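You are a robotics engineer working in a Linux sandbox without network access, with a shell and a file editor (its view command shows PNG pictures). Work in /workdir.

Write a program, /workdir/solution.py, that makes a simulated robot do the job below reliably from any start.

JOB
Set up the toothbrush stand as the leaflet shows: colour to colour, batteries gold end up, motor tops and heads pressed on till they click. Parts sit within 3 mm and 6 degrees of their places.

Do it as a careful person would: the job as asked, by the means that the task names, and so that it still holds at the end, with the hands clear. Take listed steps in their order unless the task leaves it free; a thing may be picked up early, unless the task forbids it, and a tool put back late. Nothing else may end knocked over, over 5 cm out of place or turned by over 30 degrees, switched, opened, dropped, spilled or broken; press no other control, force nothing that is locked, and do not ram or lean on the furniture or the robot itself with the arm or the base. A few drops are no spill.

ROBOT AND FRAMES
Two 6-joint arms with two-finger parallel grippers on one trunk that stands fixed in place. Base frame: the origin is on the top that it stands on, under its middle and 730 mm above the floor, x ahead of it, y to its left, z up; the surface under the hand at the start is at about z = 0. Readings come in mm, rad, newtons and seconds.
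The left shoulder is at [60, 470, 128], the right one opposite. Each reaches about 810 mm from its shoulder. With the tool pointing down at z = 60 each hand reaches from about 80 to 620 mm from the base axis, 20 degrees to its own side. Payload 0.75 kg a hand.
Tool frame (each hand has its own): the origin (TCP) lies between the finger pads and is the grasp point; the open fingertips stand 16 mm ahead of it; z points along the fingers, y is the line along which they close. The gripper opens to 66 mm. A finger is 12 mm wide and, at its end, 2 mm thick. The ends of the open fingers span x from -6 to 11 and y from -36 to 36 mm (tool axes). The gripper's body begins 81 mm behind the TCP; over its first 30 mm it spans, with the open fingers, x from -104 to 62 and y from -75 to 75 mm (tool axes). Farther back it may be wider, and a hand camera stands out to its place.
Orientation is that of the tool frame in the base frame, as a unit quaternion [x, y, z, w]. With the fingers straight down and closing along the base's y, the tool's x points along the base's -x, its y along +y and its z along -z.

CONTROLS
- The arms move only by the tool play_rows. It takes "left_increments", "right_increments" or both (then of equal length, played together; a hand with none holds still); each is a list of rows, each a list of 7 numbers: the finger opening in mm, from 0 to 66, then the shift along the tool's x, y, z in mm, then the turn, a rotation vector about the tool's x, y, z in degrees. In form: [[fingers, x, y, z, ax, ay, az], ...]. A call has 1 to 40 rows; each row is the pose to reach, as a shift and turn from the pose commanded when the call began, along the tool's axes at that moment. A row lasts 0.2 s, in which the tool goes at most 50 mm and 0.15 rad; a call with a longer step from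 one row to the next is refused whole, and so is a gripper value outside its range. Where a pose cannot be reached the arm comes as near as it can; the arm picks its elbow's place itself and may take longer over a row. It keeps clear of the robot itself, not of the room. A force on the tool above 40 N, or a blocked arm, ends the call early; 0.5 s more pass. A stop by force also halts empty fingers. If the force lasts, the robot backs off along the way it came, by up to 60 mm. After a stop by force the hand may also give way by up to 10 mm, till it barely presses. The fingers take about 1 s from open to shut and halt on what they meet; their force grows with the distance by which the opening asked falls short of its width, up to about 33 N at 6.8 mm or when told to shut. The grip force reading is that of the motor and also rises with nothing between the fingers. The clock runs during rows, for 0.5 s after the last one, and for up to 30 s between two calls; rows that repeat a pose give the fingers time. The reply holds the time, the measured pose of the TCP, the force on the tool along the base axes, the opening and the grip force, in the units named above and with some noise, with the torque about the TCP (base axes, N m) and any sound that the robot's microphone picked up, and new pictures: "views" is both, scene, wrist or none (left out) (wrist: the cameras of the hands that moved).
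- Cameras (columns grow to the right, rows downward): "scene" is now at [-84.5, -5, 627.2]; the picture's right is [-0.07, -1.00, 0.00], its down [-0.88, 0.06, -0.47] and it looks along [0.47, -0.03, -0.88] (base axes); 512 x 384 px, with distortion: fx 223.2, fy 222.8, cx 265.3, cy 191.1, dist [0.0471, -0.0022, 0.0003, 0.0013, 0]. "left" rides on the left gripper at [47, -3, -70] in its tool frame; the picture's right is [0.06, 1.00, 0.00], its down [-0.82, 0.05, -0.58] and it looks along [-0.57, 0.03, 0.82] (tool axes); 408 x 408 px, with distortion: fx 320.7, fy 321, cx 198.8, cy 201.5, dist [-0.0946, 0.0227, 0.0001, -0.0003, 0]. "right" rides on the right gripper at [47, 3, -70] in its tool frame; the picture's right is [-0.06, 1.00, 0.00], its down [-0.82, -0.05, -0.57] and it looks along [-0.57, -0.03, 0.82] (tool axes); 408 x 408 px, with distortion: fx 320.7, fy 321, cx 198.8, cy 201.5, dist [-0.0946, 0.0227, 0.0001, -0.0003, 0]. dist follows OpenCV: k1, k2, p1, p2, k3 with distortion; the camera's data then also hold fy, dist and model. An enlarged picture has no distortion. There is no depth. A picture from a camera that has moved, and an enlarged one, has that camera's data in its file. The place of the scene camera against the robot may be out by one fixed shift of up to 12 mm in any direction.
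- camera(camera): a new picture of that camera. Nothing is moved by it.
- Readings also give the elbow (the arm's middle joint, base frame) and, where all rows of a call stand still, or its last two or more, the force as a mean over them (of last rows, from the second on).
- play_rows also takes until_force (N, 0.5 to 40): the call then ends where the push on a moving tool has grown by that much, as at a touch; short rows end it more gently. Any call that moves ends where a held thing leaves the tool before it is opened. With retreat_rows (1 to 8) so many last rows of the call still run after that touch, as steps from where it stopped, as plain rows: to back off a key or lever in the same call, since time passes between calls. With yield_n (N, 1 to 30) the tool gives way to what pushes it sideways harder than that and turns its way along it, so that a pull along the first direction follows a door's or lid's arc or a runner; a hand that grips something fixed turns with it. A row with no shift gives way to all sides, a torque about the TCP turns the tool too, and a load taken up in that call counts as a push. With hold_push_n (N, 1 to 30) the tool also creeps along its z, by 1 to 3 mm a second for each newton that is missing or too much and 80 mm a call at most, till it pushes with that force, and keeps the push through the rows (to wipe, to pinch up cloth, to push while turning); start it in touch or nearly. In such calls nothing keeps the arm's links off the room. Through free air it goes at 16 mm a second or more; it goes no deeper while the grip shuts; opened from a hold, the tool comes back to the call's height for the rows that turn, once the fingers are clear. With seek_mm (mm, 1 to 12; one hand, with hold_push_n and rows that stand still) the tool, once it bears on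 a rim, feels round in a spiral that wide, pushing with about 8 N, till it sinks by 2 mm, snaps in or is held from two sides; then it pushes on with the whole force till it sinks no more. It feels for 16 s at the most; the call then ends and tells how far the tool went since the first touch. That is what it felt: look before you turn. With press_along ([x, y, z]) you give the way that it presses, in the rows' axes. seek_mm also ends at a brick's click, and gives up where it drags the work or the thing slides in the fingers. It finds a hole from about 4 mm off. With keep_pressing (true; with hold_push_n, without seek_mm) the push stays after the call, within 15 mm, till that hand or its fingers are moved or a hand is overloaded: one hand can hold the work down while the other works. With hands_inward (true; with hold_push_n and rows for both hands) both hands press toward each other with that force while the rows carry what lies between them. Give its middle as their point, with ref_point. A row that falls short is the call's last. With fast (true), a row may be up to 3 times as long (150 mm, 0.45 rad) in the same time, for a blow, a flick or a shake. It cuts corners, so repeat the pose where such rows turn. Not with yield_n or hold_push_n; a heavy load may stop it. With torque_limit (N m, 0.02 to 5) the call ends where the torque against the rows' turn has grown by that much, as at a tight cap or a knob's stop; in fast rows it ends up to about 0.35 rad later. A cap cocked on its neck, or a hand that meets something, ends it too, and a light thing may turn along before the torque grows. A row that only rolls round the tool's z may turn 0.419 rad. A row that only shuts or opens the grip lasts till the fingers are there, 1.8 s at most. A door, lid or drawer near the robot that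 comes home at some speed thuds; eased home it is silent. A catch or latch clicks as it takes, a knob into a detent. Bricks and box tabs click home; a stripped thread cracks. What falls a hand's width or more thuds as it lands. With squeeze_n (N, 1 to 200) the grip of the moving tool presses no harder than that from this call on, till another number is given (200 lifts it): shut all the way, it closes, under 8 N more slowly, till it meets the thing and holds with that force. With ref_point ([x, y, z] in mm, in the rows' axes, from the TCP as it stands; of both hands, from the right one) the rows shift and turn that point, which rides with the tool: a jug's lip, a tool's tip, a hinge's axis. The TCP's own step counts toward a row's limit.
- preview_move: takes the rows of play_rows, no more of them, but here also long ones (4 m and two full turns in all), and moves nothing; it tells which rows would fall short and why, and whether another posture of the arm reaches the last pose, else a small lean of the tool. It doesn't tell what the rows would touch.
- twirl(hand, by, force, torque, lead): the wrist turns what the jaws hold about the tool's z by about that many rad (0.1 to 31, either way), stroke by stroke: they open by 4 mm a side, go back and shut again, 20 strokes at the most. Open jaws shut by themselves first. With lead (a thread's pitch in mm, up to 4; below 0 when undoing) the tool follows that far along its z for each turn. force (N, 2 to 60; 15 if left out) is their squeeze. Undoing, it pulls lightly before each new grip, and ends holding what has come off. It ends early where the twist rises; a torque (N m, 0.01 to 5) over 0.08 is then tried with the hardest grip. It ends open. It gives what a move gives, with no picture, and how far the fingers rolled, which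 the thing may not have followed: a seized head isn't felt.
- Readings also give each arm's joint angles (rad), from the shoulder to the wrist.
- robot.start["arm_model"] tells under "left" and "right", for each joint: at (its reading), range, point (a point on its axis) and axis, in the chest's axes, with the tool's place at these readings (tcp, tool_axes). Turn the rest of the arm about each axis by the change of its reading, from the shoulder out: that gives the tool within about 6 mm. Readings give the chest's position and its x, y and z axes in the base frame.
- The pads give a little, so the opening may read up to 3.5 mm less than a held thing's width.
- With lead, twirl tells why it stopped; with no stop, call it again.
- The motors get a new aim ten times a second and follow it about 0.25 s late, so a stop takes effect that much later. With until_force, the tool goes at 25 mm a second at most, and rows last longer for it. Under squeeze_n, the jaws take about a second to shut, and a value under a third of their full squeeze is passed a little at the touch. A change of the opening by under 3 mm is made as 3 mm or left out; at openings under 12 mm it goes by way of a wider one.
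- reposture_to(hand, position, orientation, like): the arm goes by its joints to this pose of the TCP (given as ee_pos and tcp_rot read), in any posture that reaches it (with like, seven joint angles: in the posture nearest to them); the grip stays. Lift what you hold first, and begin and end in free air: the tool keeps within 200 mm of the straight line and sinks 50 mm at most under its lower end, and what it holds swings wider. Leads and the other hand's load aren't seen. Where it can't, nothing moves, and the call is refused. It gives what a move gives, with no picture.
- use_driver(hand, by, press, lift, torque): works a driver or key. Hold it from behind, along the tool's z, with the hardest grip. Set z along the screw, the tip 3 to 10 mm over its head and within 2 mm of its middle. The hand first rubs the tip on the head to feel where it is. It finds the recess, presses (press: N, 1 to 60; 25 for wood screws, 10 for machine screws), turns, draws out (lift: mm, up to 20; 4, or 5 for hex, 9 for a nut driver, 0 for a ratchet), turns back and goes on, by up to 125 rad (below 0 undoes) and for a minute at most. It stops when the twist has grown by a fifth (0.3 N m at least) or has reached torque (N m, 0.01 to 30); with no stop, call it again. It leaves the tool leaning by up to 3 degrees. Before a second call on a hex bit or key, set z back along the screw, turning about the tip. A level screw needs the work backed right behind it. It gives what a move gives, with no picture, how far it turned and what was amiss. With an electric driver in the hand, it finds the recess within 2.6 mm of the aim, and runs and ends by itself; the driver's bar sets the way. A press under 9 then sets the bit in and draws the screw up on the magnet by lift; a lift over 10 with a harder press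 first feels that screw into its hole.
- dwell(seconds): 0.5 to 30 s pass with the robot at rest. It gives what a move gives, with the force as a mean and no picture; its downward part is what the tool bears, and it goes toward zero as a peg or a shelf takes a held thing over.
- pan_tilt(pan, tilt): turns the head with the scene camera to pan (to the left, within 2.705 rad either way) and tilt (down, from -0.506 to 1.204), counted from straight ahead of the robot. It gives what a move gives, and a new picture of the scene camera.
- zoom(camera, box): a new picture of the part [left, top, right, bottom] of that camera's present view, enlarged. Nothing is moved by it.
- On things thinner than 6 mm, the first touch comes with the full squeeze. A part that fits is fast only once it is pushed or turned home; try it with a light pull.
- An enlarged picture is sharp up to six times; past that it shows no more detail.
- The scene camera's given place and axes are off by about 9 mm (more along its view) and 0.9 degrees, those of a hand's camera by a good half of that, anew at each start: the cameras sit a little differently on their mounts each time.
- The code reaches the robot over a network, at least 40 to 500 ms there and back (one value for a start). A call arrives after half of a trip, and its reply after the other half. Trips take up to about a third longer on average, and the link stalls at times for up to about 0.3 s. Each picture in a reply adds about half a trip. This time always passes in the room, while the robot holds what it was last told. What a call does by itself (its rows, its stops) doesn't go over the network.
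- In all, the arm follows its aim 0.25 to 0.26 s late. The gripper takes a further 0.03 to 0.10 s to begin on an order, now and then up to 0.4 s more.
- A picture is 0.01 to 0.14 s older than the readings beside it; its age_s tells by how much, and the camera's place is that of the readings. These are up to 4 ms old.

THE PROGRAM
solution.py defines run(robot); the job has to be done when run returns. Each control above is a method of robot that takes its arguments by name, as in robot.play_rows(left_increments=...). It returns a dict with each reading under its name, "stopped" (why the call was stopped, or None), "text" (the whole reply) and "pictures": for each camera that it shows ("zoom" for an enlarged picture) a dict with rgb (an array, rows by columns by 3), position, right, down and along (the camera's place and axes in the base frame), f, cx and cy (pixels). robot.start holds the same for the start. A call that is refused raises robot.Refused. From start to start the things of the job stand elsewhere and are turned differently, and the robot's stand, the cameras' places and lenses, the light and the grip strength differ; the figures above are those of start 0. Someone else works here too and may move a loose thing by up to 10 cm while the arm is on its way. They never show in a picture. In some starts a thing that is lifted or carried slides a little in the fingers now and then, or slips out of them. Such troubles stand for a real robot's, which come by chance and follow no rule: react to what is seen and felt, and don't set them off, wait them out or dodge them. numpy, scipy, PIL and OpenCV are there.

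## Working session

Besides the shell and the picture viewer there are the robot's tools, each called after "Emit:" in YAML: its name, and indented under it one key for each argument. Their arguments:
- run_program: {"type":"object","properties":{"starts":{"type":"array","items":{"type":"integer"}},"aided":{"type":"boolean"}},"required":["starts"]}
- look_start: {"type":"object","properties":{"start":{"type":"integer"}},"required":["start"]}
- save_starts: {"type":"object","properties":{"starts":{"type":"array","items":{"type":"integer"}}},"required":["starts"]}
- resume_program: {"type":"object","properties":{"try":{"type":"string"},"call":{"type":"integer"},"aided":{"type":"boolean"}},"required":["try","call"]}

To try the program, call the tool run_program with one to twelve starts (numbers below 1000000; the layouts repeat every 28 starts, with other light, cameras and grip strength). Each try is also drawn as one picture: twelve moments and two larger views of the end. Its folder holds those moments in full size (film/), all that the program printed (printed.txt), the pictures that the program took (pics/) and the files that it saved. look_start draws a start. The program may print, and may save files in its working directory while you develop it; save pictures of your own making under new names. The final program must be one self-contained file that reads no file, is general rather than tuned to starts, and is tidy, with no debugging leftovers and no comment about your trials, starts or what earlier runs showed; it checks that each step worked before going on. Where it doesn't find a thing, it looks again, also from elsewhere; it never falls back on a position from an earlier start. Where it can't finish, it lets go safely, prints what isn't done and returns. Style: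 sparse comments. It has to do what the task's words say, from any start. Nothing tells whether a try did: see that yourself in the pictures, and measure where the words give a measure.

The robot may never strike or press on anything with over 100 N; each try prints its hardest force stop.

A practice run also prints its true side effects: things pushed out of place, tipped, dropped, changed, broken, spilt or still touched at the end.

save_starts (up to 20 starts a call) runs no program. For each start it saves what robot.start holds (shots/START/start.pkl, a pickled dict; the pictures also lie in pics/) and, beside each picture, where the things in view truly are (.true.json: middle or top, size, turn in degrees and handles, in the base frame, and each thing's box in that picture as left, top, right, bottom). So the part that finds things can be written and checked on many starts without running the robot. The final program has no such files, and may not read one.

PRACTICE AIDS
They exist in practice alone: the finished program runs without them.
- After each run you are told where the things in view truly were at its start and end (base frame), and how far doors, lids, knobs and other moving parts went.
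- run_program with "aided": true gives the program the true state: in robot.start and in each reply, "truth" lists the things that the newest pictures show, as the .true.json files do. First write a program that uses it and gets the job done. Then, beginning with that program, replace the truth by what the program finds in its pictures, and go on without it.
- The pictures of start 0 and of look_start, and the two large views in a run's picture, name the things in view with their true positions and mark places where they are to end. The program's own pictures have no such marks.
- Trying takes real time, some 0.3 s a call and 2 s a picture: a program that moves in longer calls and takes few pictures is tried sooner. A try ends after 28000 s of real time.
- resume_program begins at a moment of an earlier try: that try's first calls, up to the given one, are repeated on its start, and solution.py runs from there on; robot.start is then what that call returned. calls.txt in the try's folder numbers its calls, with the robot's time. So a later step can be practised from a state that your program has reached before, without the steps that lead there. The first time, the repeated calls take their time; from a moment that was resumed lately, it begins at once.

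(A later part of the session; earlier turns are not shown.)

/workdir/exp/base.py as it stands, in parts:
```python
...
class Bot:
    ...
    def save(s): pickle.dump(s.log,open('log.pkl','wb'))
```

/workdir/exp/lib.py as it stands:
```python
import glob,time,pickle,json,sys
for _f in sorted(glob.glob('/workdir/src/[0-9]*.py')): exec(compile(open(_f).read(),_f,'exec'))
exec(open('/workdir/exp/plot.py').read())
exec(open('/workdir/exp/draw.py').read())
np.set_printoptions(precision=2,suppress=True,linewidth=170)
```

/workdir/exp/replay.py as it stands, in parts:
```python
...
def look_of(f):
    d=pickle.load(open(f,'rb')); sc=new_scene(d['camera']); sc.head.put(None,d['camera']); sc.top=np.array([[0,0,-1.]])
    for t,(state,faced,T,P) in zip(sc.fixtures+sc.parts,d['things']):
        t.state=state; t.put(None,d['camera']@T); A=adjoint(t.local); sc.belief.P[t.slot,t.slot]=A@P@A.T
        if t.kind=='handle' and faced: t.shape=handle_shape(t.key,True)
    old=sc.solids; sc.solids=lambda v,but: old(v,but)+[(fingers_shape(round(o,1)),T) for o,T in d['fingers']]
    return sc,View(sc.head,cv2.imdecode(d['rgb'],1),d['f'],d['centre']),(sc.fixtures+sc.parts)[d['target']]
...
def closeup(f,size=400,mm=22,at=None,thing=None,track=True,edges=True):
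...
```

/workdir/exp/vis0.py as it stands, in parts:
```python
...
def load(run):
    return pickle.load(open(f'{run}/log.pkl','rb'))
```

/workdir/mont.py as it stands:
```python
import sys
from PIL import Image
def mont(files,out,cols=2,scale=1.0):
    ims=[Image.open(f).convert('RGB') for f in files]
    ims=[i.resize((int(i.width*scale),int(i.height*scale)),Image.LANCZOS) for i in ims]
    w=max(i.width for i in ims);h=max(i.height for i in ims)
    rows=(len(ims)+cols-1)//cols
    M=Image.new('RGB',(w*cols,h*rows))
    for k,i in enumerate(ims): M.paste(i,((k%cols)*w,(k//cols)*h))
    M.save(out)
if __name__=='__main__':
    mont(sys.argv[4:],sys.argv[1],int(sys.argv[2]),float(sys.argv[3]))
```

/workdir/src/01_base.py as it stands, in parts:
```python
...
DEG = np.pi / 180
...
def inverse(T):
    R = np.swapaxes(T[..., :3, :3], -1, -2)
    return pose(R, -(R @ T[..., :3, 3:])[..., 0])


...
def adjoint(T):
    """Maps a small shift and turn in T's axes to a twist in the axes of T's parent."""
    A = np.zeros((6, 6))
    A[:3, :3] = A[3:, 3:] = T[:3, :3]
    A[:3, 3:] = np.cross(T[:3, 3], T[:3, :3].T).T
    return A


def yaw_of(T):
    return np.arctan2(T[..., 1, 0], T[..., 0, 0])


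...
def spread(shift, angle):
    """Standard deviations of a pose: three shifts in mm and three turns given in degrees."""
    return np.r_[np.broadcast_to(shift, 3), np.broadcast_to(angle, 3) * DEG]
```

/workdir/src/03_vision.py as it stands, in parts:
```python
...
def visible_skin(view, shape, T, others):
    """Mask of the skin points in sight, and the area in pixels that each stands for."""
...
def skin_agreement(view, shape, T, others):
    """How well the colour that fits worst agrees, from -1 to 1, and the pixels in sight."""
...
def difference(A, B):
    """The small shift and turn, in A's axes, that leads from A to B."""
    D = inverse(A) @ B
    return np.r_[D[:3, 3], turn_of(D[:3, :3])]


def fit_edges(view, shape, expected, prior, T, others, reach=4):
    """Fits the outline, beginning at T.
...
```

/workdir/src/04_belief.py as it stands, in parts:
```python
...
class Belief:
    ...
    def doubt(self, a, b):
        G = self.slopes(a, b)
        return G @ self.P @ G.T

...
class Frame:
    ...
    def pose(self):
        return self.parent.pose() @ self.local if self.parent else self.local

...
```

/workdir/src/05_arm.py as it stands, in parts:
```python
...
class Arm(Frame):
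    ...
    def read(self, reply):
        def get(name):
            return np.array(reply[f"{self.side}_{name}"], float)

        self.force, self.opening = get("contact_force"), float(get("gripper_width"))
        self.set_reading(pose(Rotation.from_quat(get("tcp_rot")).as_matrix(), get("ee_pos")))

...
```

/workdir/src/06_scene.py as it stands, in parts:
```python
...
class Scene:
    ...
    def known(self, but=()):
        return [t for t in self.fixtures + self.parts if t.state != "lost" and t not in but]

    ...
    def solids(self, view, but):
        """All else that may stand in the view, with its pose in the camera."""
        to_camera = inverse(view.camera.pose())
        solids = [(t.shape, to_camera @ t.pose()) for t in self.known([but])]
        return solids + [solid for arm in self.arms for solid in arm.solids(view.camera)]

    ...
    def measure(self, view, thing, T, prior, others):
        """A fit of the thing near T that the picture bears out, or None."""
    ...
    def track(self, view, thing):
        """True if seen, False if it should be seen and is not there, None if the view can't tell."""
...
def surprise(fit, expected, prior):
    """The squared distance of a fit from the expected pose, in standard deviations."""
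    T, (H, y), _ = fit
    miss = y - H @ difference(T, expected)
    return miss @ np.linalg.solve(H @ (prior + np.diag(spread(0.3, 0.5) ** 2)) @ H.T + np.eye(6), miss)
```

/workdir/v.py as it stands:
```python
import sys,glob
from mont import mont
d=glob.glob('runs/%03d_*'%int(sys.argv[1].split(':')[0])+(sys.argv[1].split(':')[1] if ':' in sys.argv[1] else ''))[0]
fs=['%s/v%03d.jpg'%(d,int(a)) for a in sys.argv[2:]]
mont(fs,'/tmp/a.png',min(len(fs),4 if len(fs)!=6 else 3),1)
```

View /workdir/runs/016_start0/film.png

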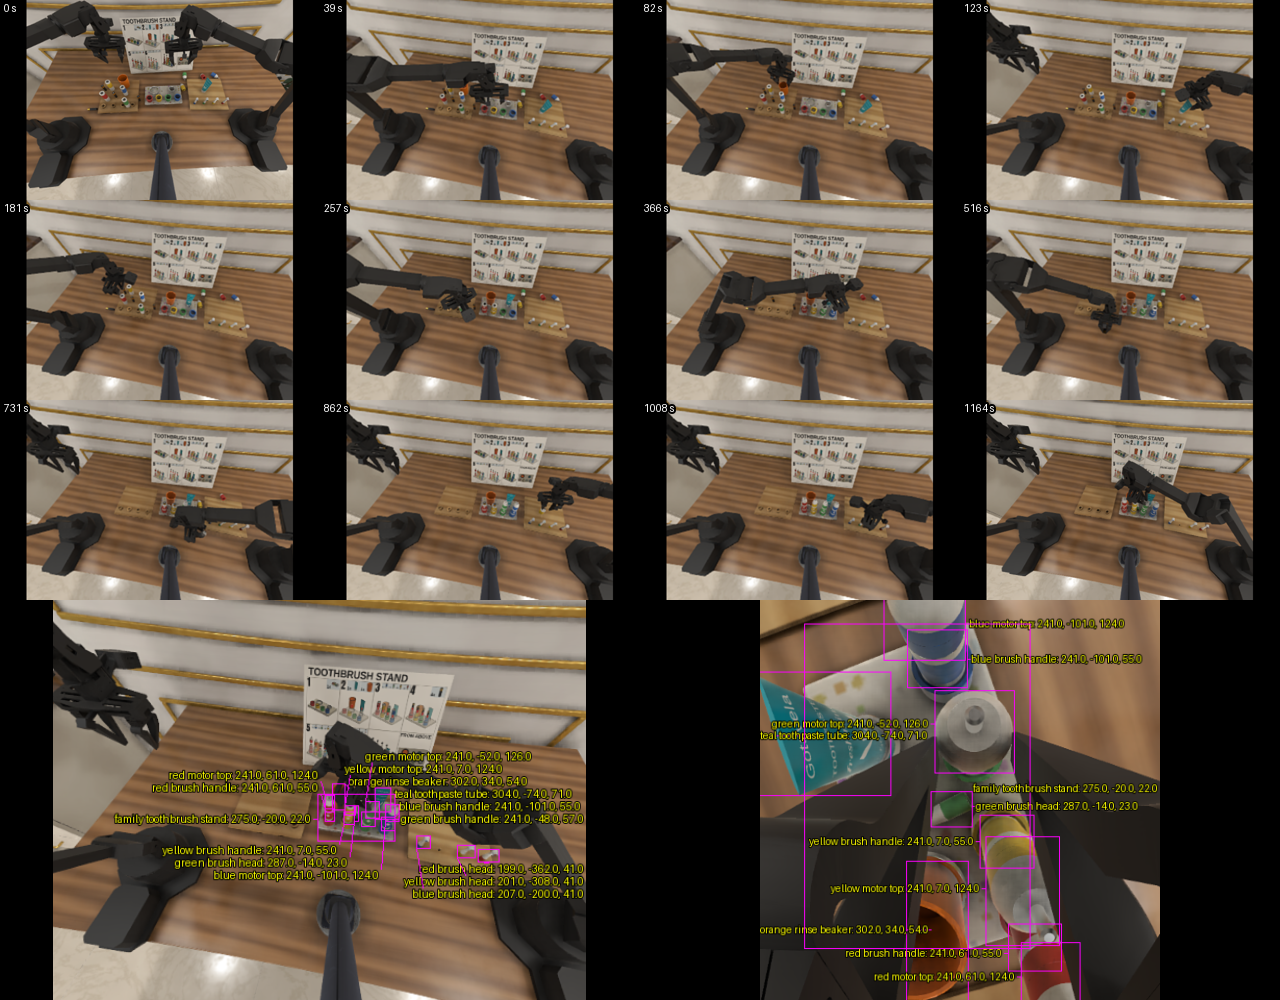

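```bash
cd /workdir; sed -n '/^514 =====/,/^556 /p' runs/016_start0/dbg.txt | sed 's/  */ /g' | cut -c1-200; grep ' press \|twist\|TWIST' runs/016_start0/dbg.txt | sed 's/  */ /g' | cut -c1-200; sed -n '/^405 =====/,/^42[0-9] /p' runs/016_start0/dbg.txt | sed 's/  */ /g' | cut -c1-200
```

```text
514 ===== green head 695s
514 plan green head cost 1.3 right tilt 0 at 10 room 8.0
517 v177 True d [2.8 3.2 0.3 0.4 0.4 2.2] cam 3.2 n6
517 plan green head cost 1.1 right tilt 0 at 10 room 8.1
519 v178 True d [ 0.2 0.5 0.2 -0.2 0.4 1.4] cam 0.7 n2
521 v179 True d [ 0. 0.3 0.3 -0.3 0.3 -0.1] cam 0.7 n2
522 at grasp [-0.1 0.9 0.1 -0.1 0. -0.3]
523 closed 11.2 want 11.8 33.1
525 v180 True d [ 0.1 1.7 0.2 -1.7 -0.5 1.2] cam 0.3 n2
525 goes to 0 [249.2 -50.4 137.4] left 0.0
527 v181 True d [-0. 0.1 -0.4 -0. -0. 0.3] cam 1.6 n6
529 v182 True d [-0. 0.1 -0.2 0.1 -0. 0.3] cam 1.2 n5
529 hover [ 2.7 -0.5 21. -1.1 0.5 0.4]
531 v183 True d [ 0. 0. -0.1 0. -0. 0.2] cam 0.8 n4
531 hover [ 1.3 -0.1 18.2 -0.2 0.3 0.1]
533 v184 True d [ 0. 0. -0.1 0. 0. 0.1] cam 0.1 n5
533 hover [-13. -51.9 19.6 27.4 -7.8 2.8]
534 DESYNC [ -0.9 -9. 11.7 0.9 -13.5 -1.3]
535 v185 True d [ 0. 0. -0. 0. -0. 0.] cam 1.4 n4
535 hover [ -5. -24.2 16. 11.9 -4.1 1. ]
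537 DESYNC [ -0.6 -8.8 14.2 0.3 -12.7 -1.2]
538 v186 True d [ 0. -0. 0. 0. -0. 0.1] cam 1.0 n6
538 hover [ -6.7 -27.2 3.4 8.3 -3.3 0.8]
540 DESYNC [ -0.4 -9.7 15.4 -0.2 -12.3 -1.2]
540 entered [ -6.9 -25.1 -0.4 7.6 -3.1 0.8] [1.3 2.1 0.8]
542 DESYNC [ -0.4 -10.3 15.9 -0.3 -11.7 -1.2]
542 down [ -6.9 -25.9 -2.4 7. -2.9 0.8] [ -7.2 -15.5 -4.2]
544 press 6 [ -6.9 -24.2 -4.3 7.1 -2.9 0.9] [0.4 2.5 3.3] dq [ 0. -0.2 0.9 0.1 -0.7 -0.1]
545 press 10 [ -5.9 -20.9 -8.6 6.5 -2.7 0.9] [ -6.6 -14.4 -0.8] dq [ 0. 0.7 0.3 0. -0.5 -0.1]
546 press 14 [ -5.5 -19.4 -10.5 6.5 -2.7 0.9] [2.2 3.5 6.1] dq [ 0.1 0.6 1. 0.1 -1.1 -0.1]
547 press 18 [ -5.2 -18.4 -11.8 6.5 -2.6 1. ] [0. 0. 6.8] dq [-0. 0.7 1.3 0.2 -1.3 -0. ]
548 press 23 [ -5.2 -17.2 -12.7 6.5 -2.6 1. ] [ 3.2 9.7 14.4] dq [ 0. 0.8 1.2 0.2 -1.5 -0. ]
549 press 29 [ -5.7 -16.5 -13.7 6.7 -2.5 1.2] [ -4. -10.4 14.1] dq [ 0. 0.4 2.3 0.4 -2.2 -0.1]
550 SOUND heard thud
551 DESYNC [ 0.2 -2.5 17. 0.4 -11.6 0.6]
552 v187 None d [ 0. 0. -0.1 -0. 0. -0. ] cam 0.8 n6
552 TROUBLE no free way for the right hand
554 DESYNC [ 0.4 -1.7 17.2 0.8 -12.1 1.3]
554 TROUBLE no free way for the right hand
556 DESYNC [ 0.1 -1.9 16.9 0.4 -11.9 1. ]
82 twisted 0.7068254320800551
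85 TWISTED tube -1.1395636833667222
161 twisted 1.2413768432654828
163 twisted 0.23604917604324202
166 TWISTED tube -1.0153724827013424
306 twisted 1.9119060417030136
308 twisted -0.44143982704346424
311 TWISTED green handle -0.5815456652349363
349 press 6 [ -0.4 0. 0.5 -0.1 0.1 -44.9] [-1.7 -4.8 6.9] dq [-0. -0.1 0.1 0. 0.1 -0. ]
350 press 10 [ 0. 0.8 0.2 0.1 0.1 -44.9] [ 1.1 2.9 15. ] dq [-0.1 -0.1 0.2 0.1 -0.2 -0.1]
351 press 14 [ -0.1 0.4 0.1 -0. 0.1 -44.9] [-0.6 -0.9 15.6] dq [-0.1 -0. 0.1 0.1 -0. -0.1]
352 press 18 [ -0.1 0.3 -0.7 -0. 0.1 -44.9] [-0.8 -2.3 19. ] dq [-0.1 -0. 0.3 0.1 -0.2 -0.1]
400 press 6 [ 0. 1. 0.8 -0.2 -0.5 135.1] [ 1.3 3.1 10.7] dq [-0. -0.1 0.1 -0.1 -0.2 0. ]
401 press 10 [ -0.1 0.7 0.6 -0.3 -0.3 135.1] [ 0.7 1.3 13.2] dq [ 0. -0. 0.1 -0.1 -0. 0. ]
402 press 14 [ -1. 0.8 -0.3 -0.1 -0.3 135.1] [ 0.3 0.5 14.8] dq [ 0. 0. 0.2 0.1 -0.1 0. ]
459 press 6 [ -0.2 1.2 0.9 0.8 0.2 -45. ] [ 3.2 8.5 12.2] dq [-0. -0. 0.1 0. -0. -0. ]
460 press 10 [ -0.6 1.2 0.7 1.1 0.2 -45. ] [ 0.5 3.1 14. ] dq [ 0. -0.3 0.6 -0. -0.5 0. ]
461 press 14 [ -0.6 0.6 0.6 0.9 0.2 -45. ] [-0.1 0.3 13.7] dq [-0. -0.3 0.6 0. -0.4 -0. ]
462 press 18 [ -1. -0.2 -0.1 0.8 0.2 -45. ] [ 0. 1.2 19.1] dq [ 0. -0.4 0.9 0. -0.5 0. ]
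508 press 6 [ -1.5 1.2 0.8 0.5 0.5 -59.4] [ 0.9 7.6 10.1] dq [ 0.1 -0. 0.1 0.2 -0.3 0. ]
509 press 10 [ -2.4 0.5 0.4 0.3 0.6 -59.5] [ 0.5 4.6 12.4] dq [ 0.1 -0. 0.2 0.4 -0.2 0. ]
510 press 14 [ -2.8 0.4 0.2 0.3 0.7 -59.4] [ 0.2 6.8 16.4] dq [ 0.1 -0.2 0.4 0.5 -0.3 0. ]
511 press 18 [ -3.3 -0.7 -0.7 -0. 0.8 -59.5] [-1.4 -2.9 17.5] dq [ 0.1 -0.1 0.5 0.7 -0.2 -0.1]
544 press 6 [ -6.9 -24.2 -4.3 7.1 -2.9 0.9] [0.4 2.5 3.3] dq [ 0. -0.2 0.9 0.1 -0.7 -0.1]
545 press 10 [ -5.9 -20.9 -8.6 6.5 -2.7 0.9] [ -6.6 -14.4 -0.8] dq [ 0. 0.7 0.3 0. -0.5 -0.1]
546 press 14 [ -5.5 -19.4 -10.5 6.5 -2.7 0.9] [2.2 3.5 6.1] dq [ 0.1 0.6 1. 0.1 -1.1 -0.1]
547 press 18 [ -5.2 -18.4 -11.8 6.5 -2.6 1. ] [0. 0. 6.8] dq [-0. 0.7 1.3 0.2 -1.3 -0. ]
548 press 23 [ -5.2 -17.2 -12.7 6.5 -2.6 1. ] [ 3.2 9.7 14.4] dq [ 0. 0.8 1.2 0.2 -1.5 -0. ]
549 press 29 [ -5.7 -16.5 -13.7 6.7 -2.5 1.2] [ -4. -10.4 14.1] dq [ 0. 0.4 2.3 0.4 -2.2 -0.1]
405 ===== yellow top 539s
407 v139 True d [ 0.9 0. -0.2 -0.2 0. 0. ] cam 1.2 n3
407 plan yellow top cost 12.4 right tilt -75 at 53 room 4.8
410 v140 True d [ 1. 0.1 -0.9 -0.2 -0.2 0. ] cam 1.0 n2
410 plan yellow top cost 12.3 right tilt -75 at 53 room 4.9
412 v141 True d [-0.6 -0. -0.3 -0.1 -0.2 -0. ] cam 0.6 n2
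414 v142 True d [-1.1 0.2 -0.1 -0. -0.2 -0.1] cam 1.1 n1
415 at grasp [-0.2 -0.1 -0.4 0.1 0. -0.1]
416 closed 3.1 want 7.0 33.1
418 v143 True d [-0.7 -0.1 0.1 -0.2 -0.3 -0. ] cam 0.5 n2
418 goes to 6 [ 130. -125. 0.] left 5.9
418 TROUBLE no free way for the right hand
420 v144 True d [-0.3 0. 0. 0.1 0.2 0. ] cam 2.3 n3
```

```bash
cd /workdir; python3 v.py 016 179 180 181 182 183 184 185 186; python3 - <<'E'
import pickle,numpy as np
np.set_printoptions(precision=2,suppress=True,linewidth=200)
f=open('runs/016_start0/log.pkl','rb'); L=[]
while True:
    try: L.append(pickle.load(f))
    except EOFError: break
for n in (528,530,532,534,536,537):
    name,k,r=L[n-1]; print(n,name,np.array(k.get('right_increments',[[0]]))[[0,-1]] if name=='play_rows' else k,len(k.get('right_increments',[])),r['right_ee_pos'],r['right_joint angles'],[l[:300] for l in r['text'].split('\n') if not l.startswith(('left','right_','t:','chest','head pan','right joints'))])
E
```

```text
528 play_rows [[ 0.   -2.64 -1.37 -1.81  0.18  0.12  0.13]
 [ 0.   -7.76  2.45 20.77 -0.2   9.    0.98]] 8 [245.5, -40.3, 183.5] [1.143, 0.459, 0.0, 1.073, 0.047, 1.7, -0.113] []
530 play_rows [[ 0.    4.92  1.91 -4.35  0.14 -1.92  0.29]
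 [ 0.    4.92  1.91 -4.35  0.14 -1.92  0.29]] 2 [244.0, -40.8, 181.5] [1.145, 0.433, 0.0, 1.121, 0.047, 1.655, -0.105] []
532 play_rows [[ 0.    1.07 -0.13 -0.2   0.31 -0.45  0.1 ]
 [ 0.    1.07 -0.13 -0.2   0.31 -0.45  0.1 ]] 2 [243.3, -41.9, 180.9] [1.147, 0.422, 0.0, 1.14, 0.045, 1.639, -0.103] []
534 play_rows [[  0.    -3.4   -2.13   6.89  -0.04   0.95   0.11]
 [  0.   -12.21  -0.93  50.21   1.32  28.89   2.86]] 29 [254.0, -15.7, 162.0] [1.166, 0.895, 0.0, 0.401, 0.005, 2.182, -0.065] ['right hand out of reach, approached as far as the arm can: row 22 (row 22: joint 5 at its end (1 is at the shoulder); short by 3.0 mm and 0.035 rad)']
536 reposture_to {'hand': 'right', 'position': [254.1254847714805, -17.49222820363559, 177.81679091817642], 'orientation': [-0.5712089195251869, 0.8068342119204318, -0.0774619790015618, -0.12937761220074337]} 0 [253.3, -16.8, 160.8] [1.166, 0.895, 0.0, 0.408, 0.005, 2.185, -0.065] []
537 play_rows [[ 0.   -1.85  1.12  5.   -0.04  1.14  0.06]
 [ 0.    8.4   5.35 34.01  0.09 12.94  1.21]] 11 [250.8, -23.5, 152.3] [1.168, 0.895, 0.0, 0.452, -0.003, 2.197, -0.063] ['right hand out of reach, approached as far as the arm can: row 6 (row 6: joint 5 at its end (1 is at the shoulder); short by 3.0 mm and 0.052 rad)']
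```

View /tmp/a.png

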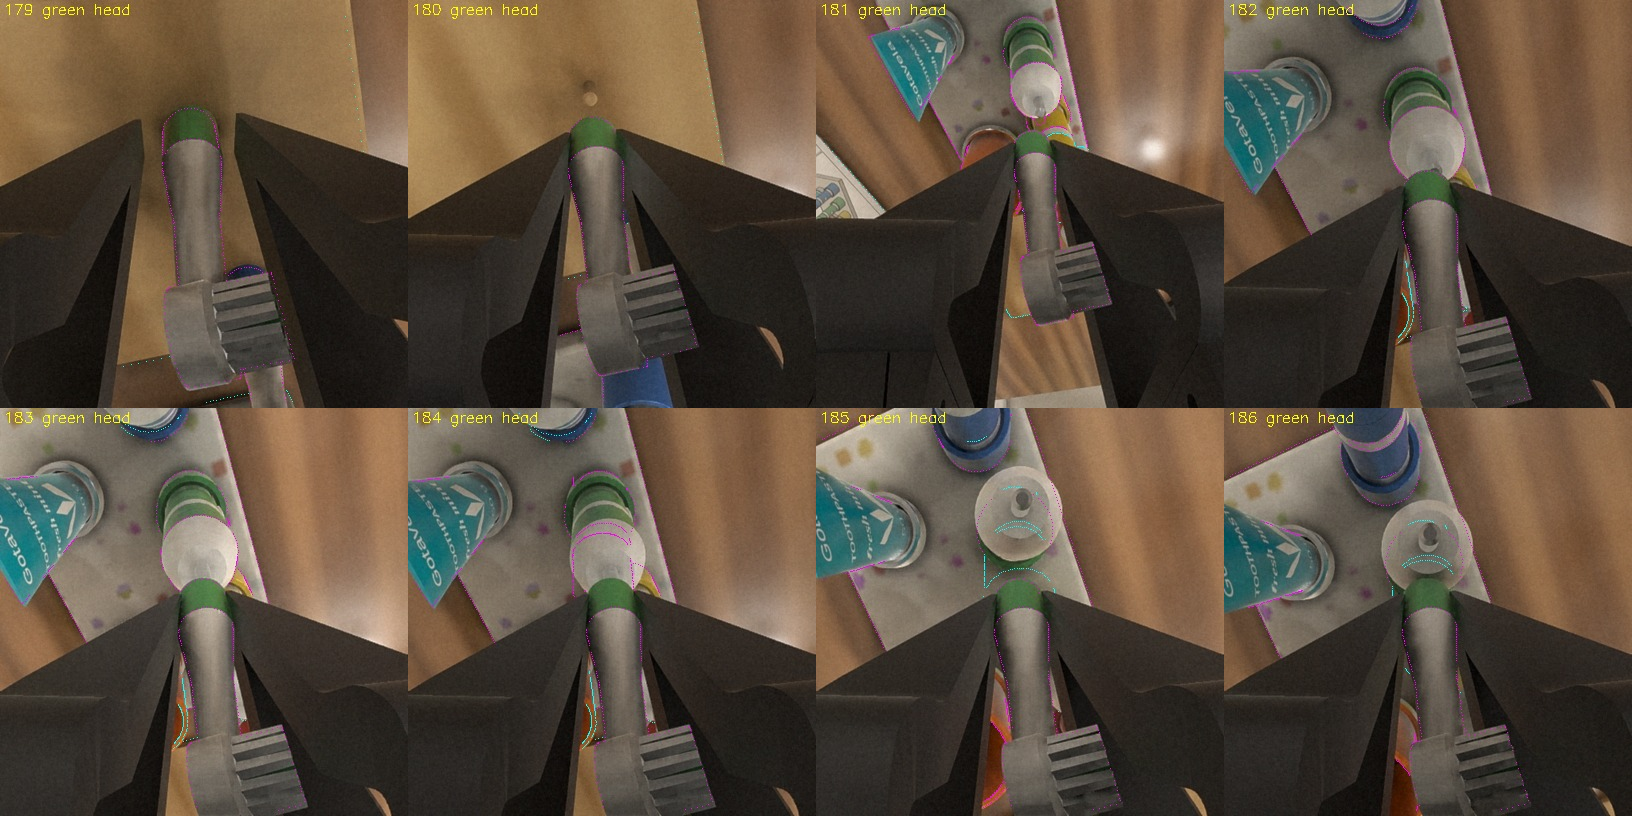

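```bash
cd /workdir; python3 v.py 016 99 125 164 165 167 171 20 21;  sed -n '/^52 =====/,/^85 /p' runs/016_start0/dbg.txt | sed 's/  */ /g' | cut -c1-200; sed -n '/^355 =====/,/^375 /p;/^486 =====/,/^500 /p' runs/016_start0/dbg.txt | sed 's/  */ /g' | cut -c1-200
```

```text
52 ===== tube 66s
52 plan tube cost 0.5 right tilt 0 at 84 room 20.0
57 v15 True d [ 2. -0.2 -0.9 0.1 -0.4 0.3] cam 1.8 n10
57 plan tube cost 0.4 right tilt 0 at 84 room 20.0
59 v16 True d [ 0.5 0.3 -0.2 0.1 -0.2 0.1] cam 0.4 n4
61 v17 True d [ 0.2 0.1 0.3 -0. -0.1 0. ] cam 0.4 n4
61 at grasp [ 0.5 -0.6 0.3 0.1 0.1 -0.1]
62 closed 38.3 want 42.1 19.4
64 v18 True d [ 1.5 0.2 0.2 0.2 -0.2 0.1] cam 1.5 n5
64 goes to 0 [303.4 -76. 16.6] left 0.0
66 v19 True d [-0.1 -0.2 -0.3 0.2 0.1 -0.6] cam 3.1 n4
68 v20 True d [ 0. -0.1 -0.1 0. 0.1 -0.3] cam 0.3 n3
68 hover [ 0.4 -0.4 23.6 0.2 0.2 -0.5]
69 entered [ 1.1 -0.3 9.3 0.3 -0.2 0.1] [0.5 0.7 2.9]
70 down [ 1.2 0.1 0.4 0.3 -0.2 0. ] [2.1 1.3 7. ]
73 v21 True d [ 0.7 -0.4 -0.7 -0.4 0.2 -5.2] cam 0.5 n4
73 SET tube [ 2. -0.4 0.2 -5.2] False
73 ===== tube 90s
73 plan tube cost 0.2 right tilt 0 at 84 room 20.0
75 v22 True d [ 0.2 0.2 -0.1 -0.1 -0. -0.2] cam 0.6 n5
75 plan tube cost 0.2 right tilt 0 at 84 room 20.0
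77 v23 True d [ 0. 0.2 -1. -0.1 0.2 -0.1] cam 0.6 n4
79 v24 True d [ 0.2 0. 0.1 0.1 -0. -0. ] cam 0.3 n4
79 at grasp [ 0.4 0.2 -0.6 -0.2 -0. -0.2]
80 closed 38.3 want 42.1 19.0
82 v25 True d [-3.6 1.2 0.7 1.6 4. 1.1] cam 0.4 n3
82 twisted 0.7068254320800551
85 v26 True d [ 0.8 -0.9 -1.7 -3.1 0.1 -1.9] cam 0.6 n4
355 ===== blue top 474s
357 v122 True d [ 1.1 1.4 -1.5 -0. -0.4 -0.2] cam 1.3 n2
357 plan blue top cost 9.9 right tilt 40 at 14 room 6.2
360 v123 True d [ 1.1 -0.1 -0.3 -0.2 -0.3 0.2] cam 0.6 n2
360 plan blue top cost 9.8 right tilt 40 at 14 room 6.4
362 v124 True d [ 0.2 -0.1 -0.9 -0. -0.4 0. ] cam 0.9 n1
365 v125 None d [0. 0. 0. 0. 0. 0.] cam 0.0 n0
365 searched False 126
365 at grasp [ 0.4 -0.7 0.5 0. -0.2 0.2]
366 closed 24.9 want 26.0 32.8
368 v127 True d [ 1. -0.9 0.9 0.4 0.5 0. ] cam 0.4 n2
368 goes to 6 [ 130. -155. 0.] left 5.6
370 v128 True d [-0.1 0.2 0.8 -0.4 0.1 -0. ] cam 0.0 n1
372 v129 True d [-0. 0.1 0.2 -0.2 0. -0. ] cam 0.0 n1
372 hover [-1.9 1.5 7.6 0.1 0.3 0.1]
374 v130 True d [-0. 0. 0.1 -0.1 0. -0. ] cam 0.0 n1
374 hover [-0.7 -0.5 7.3 -0.3 -0.1 0. ]
375 entered [ 0.2 0. -1.4 -0.2 -0.1 0. ] [0.9 0.6 3. ]
```

View /tmp/a.png

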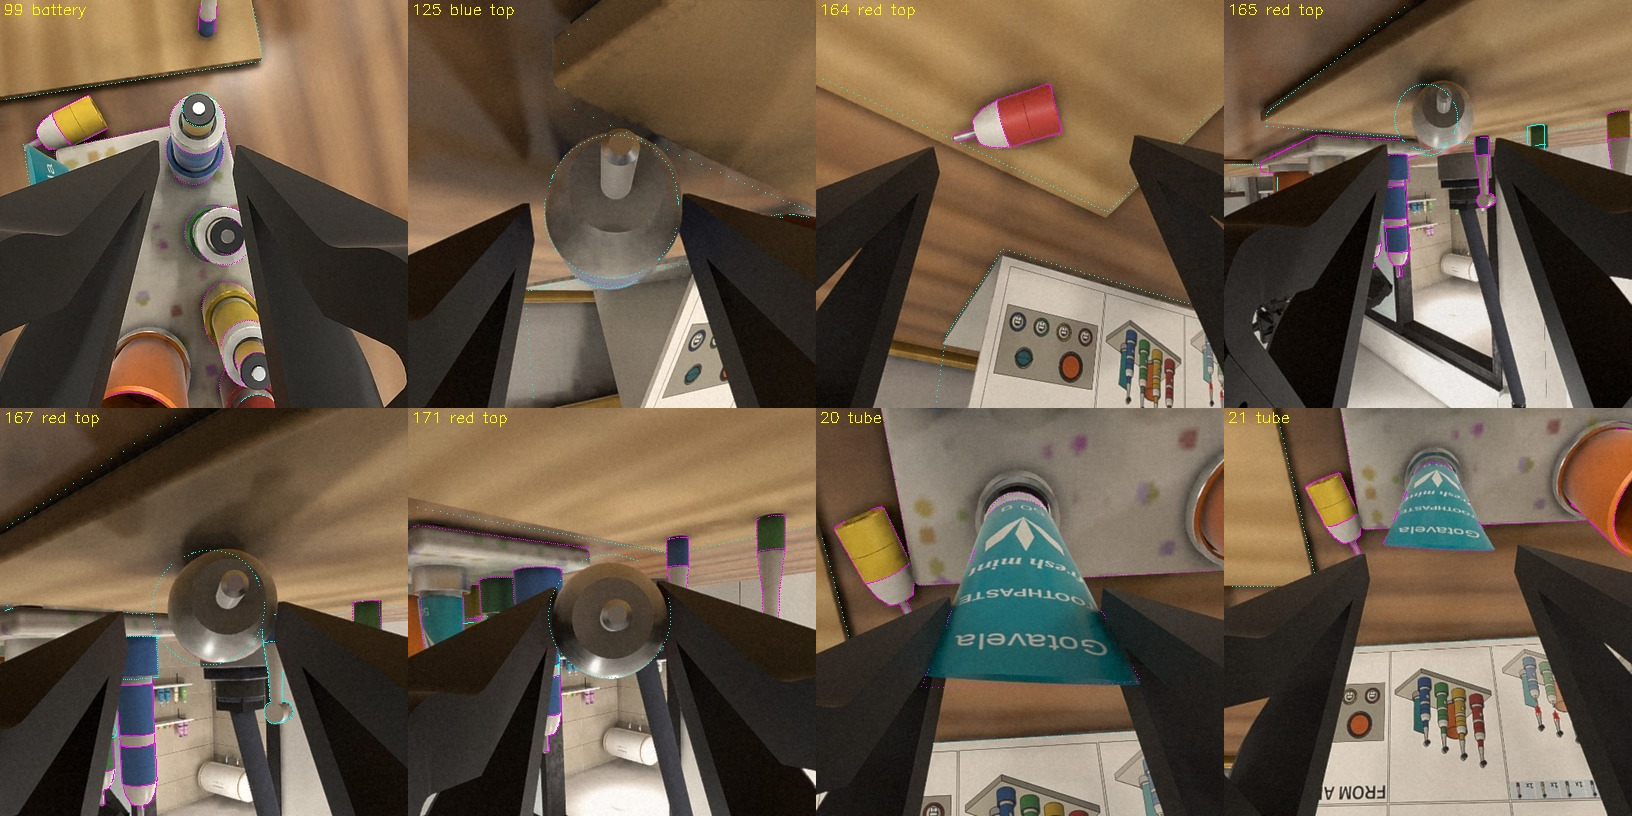

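```bash
cd /workdir; cat > /tmp/t1.py <<'E'
exec(open('/workdir/exp/replay.py').read())
def tr(n,name=None):
    sc,v,t=look_of('runs/016_start0/l%03d.pkl'%n)
    th=t if name is None else [x for x in sc.known() if x.name==name][0]
    T=inverse(v.camera.pose())@th.pose(); others=sc.solids(v,th); shape=th.shape
    mask,area=visible_skin(v,th.shape,T,others); share=mask.sum()/(area>0).sum()
    P=sc.belief.doubt(v.camera,th); A=adjoint(pose(p=shape.middle))*spread(4,[6,6,6*(not shape.is_round)])
    print(n,th.name,'share %.2f'%share,'sd',np.sqrt(np.diag(P))/spread(1,1))
    for tag,Q,f in (('tight',P,sc.measure(v,th,T,P,others)),('slip',P+A@A.T,sc.measure(v,th,T,P+A@A.T,others)),('reach10',P+A@A.T/4,fit_edges(v,shape,T,P+A@A.T/4,T,others,10))):
        print('   ',tag,None if f is None else 'found %.2f agree %.2f surprise %.0f/%.0f'%(f[2],skin_agreement(v,shape,f[0],others)[0],surprise(f,T,P),surprise(f,T,Q)),None if f is None else difference(T,f[0])/spread(1,1))
for n in (18,19,20,99,180,181): tr(n)
for n in (182,183,184): tr(n,'green handle')
for n in (177,178,179):
    sc,v,t=look_of('runs/016_start0/l%03d.pkl'%n); sc.track(v,t); print(yaw_of(t.pose())/DEG-90)
E
python3 /tmp/t1.py; cat exp/t_shape.py >/dev/null; python3 exp/t_shape.py head 016
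```

```text
18 tube share 0.72 sd [4.75 1.56 1.51 1.   3.   3.  ]
    tight found 0.97 agree 0.93 surprise 1/1 [ 1.67  0.43  0.17  0.18 -0.18  0.14]
    slip found 0.59 agree 0.96 surprise 9/1 [ 6.02  3.64  2.57  2.36 -3.32  1.65]
    reach10 found 0.97 agree 0.93 surprise 1/0 [ 1.67  0.43  0.16  0.18 -0.18  0.13]
19 tube share 0.72 sd [0.39 0.3  0.64 0.25 0.27 0.3 ]
    tight found 0.67 agree 0.85 surprise 21/21 [-0.34  0.04 -0.77  0.52  0.16 -0.89]
    slip found 0.95 agree 0.94 surprise 127/2 [-0.01 -0.63 -2.53 -0.42  0.18 -6.44]
    reach10 found 0.95 agree 0.94 surprise 126/6 [-0.06 -0.65 -2.25 -0.46  0.11 -6.43]
20 tube share 0.72 sd [0.29 0.22 0.49 0.19 0.19 0.27]
    tight found 0.71 agree 0.83 surprise 4/4 [-0.14 -0.22 -0.32  0.15  0.16 -0.47]
    slip found 0.95 agree 0.88 surprise 132/2 [ 0.43 -0.87 -3.49 -0.5   0.49 -5.84]
    reach10 found 0.94 agree 0.88 surprise 132/7 [ 0.41 -0.95 -3.3  -0.56  0.43 -5.89]
99 battery share 0.45 sd [1.51 1.39 2.76 1.56 1.54 0.16]
    tight None None
    slip None None
    reach10 found 0.42 agree -0.65 surprise 7/3 [-0.19 -1.49  0.21  2.67 -2.13 -0.15]
180 green head share 0.94 sd [0.61 1.59 1.5  2.91 1.23 3.  ]
    tight found 0.70 agree 0.96 surprise 2/2 [ 0.45  0.83  0.13 -1.67 -0.66  1.07]
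    slip found 0.72 agree 0.96 surprise 2/0 [ 0.48  0.8   0.19 -1.66 -0.69  0.96]
    reach10 found 0.71 agree 0.96 surprise 2/1 [ 0.49  0.81  0.16 -1.67 -0.71  1.14]
181 green head share 0.93 sd [0.24 0.48 0.57 0.4  0.35 0.51]
    tight found 0.79 agree 0.90 surprise 2/2 [ 0.07  0.34 -0.77  0.02 -0.09  0.21]
    slip found 0.78 agree 0.94 surprise 12/0 [-0.13  0.23 -0.64 -0.1   0.28 -2.6 ]
    reach10 found 0.77 agree 0.92 surprise 2/0 [-0.04  0.29 -0.74 -0.08  0.1  -0.99]
182 green handle share 0.05 sd [1.63 1.99 2.53 0.46 0.33 0.87]
    tight found 0.61 agree 0.15 surprise 19/19 [-7.37 -0.83 -0.42 -0.29  0.53  0.43]
    slip found 0.75 agree 0.32 surprise 379/10 [ 12.26 -11.82   3.46  -8.79 -14.84  -0.14]
    reach10 None None
183 green handle share 0.21 sd [0.97 1.31 1.69 0.36 0.26 0.86]
    tight None None
    slip None None
    reach10 None None
184 green handle share 0.26 sd [0.7  1.02 1.31 0.31 0.24 0.85]
    tight None None
    slip found 0.64 agree 0.15 surprise 78/11 [  0.17 -19.11  -1.39 -19.67  -3.44  -0.23]
    reach10 None None
-96.48398502046126
-95.14671591051822
-95.3628786884127
14 looks
z 0.0 dz -0.96(0.44) dr -0.11(0.11) 
z 16.0 dz 0.89(0.33) dr 0.17(0.07) 
z 35.0 dz 0.13(0.59) dr 0.24(0.07) 
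z 53.0 dz -0.06(0.28) dr -0.03(0.07) 
z 66.0 dz 0.13(0.29) dr 0.05(0.08) 
grown px -0.15, median miss mm 0.119
```

```bash
cd /workdir; cat > /tmp/t2.py <<'E'
exec(open('/workdir/exp/replay.py').read())
ims=[closeup('runs/016_start0/l%03d.pkl'%n,450,14,np.array([-3,0,58.]),thing=th) for n,th in ((177,None),(178,None),(179,None),(181,None))]
ims+=[closeup('runs/016_start0/l%03d.pkl'%n,450,mm,np.array([0,0,z]),thing=th) for n,th,z,mm in ((177,None,15.,25),(178,None,15.,20),(177,'blue head',45.,30),(167,'blue head',35.,40))]
ims=[np.uint8(255*(i/255.)**.7) for i in ims]
Image.fromarray(np.vstack([np.hstack(ims[:4]),np.hstack(ims[4:])])).save('/tmp/a.png')
E
python3 /tmp/t2.py
```

```text
(no output)
```

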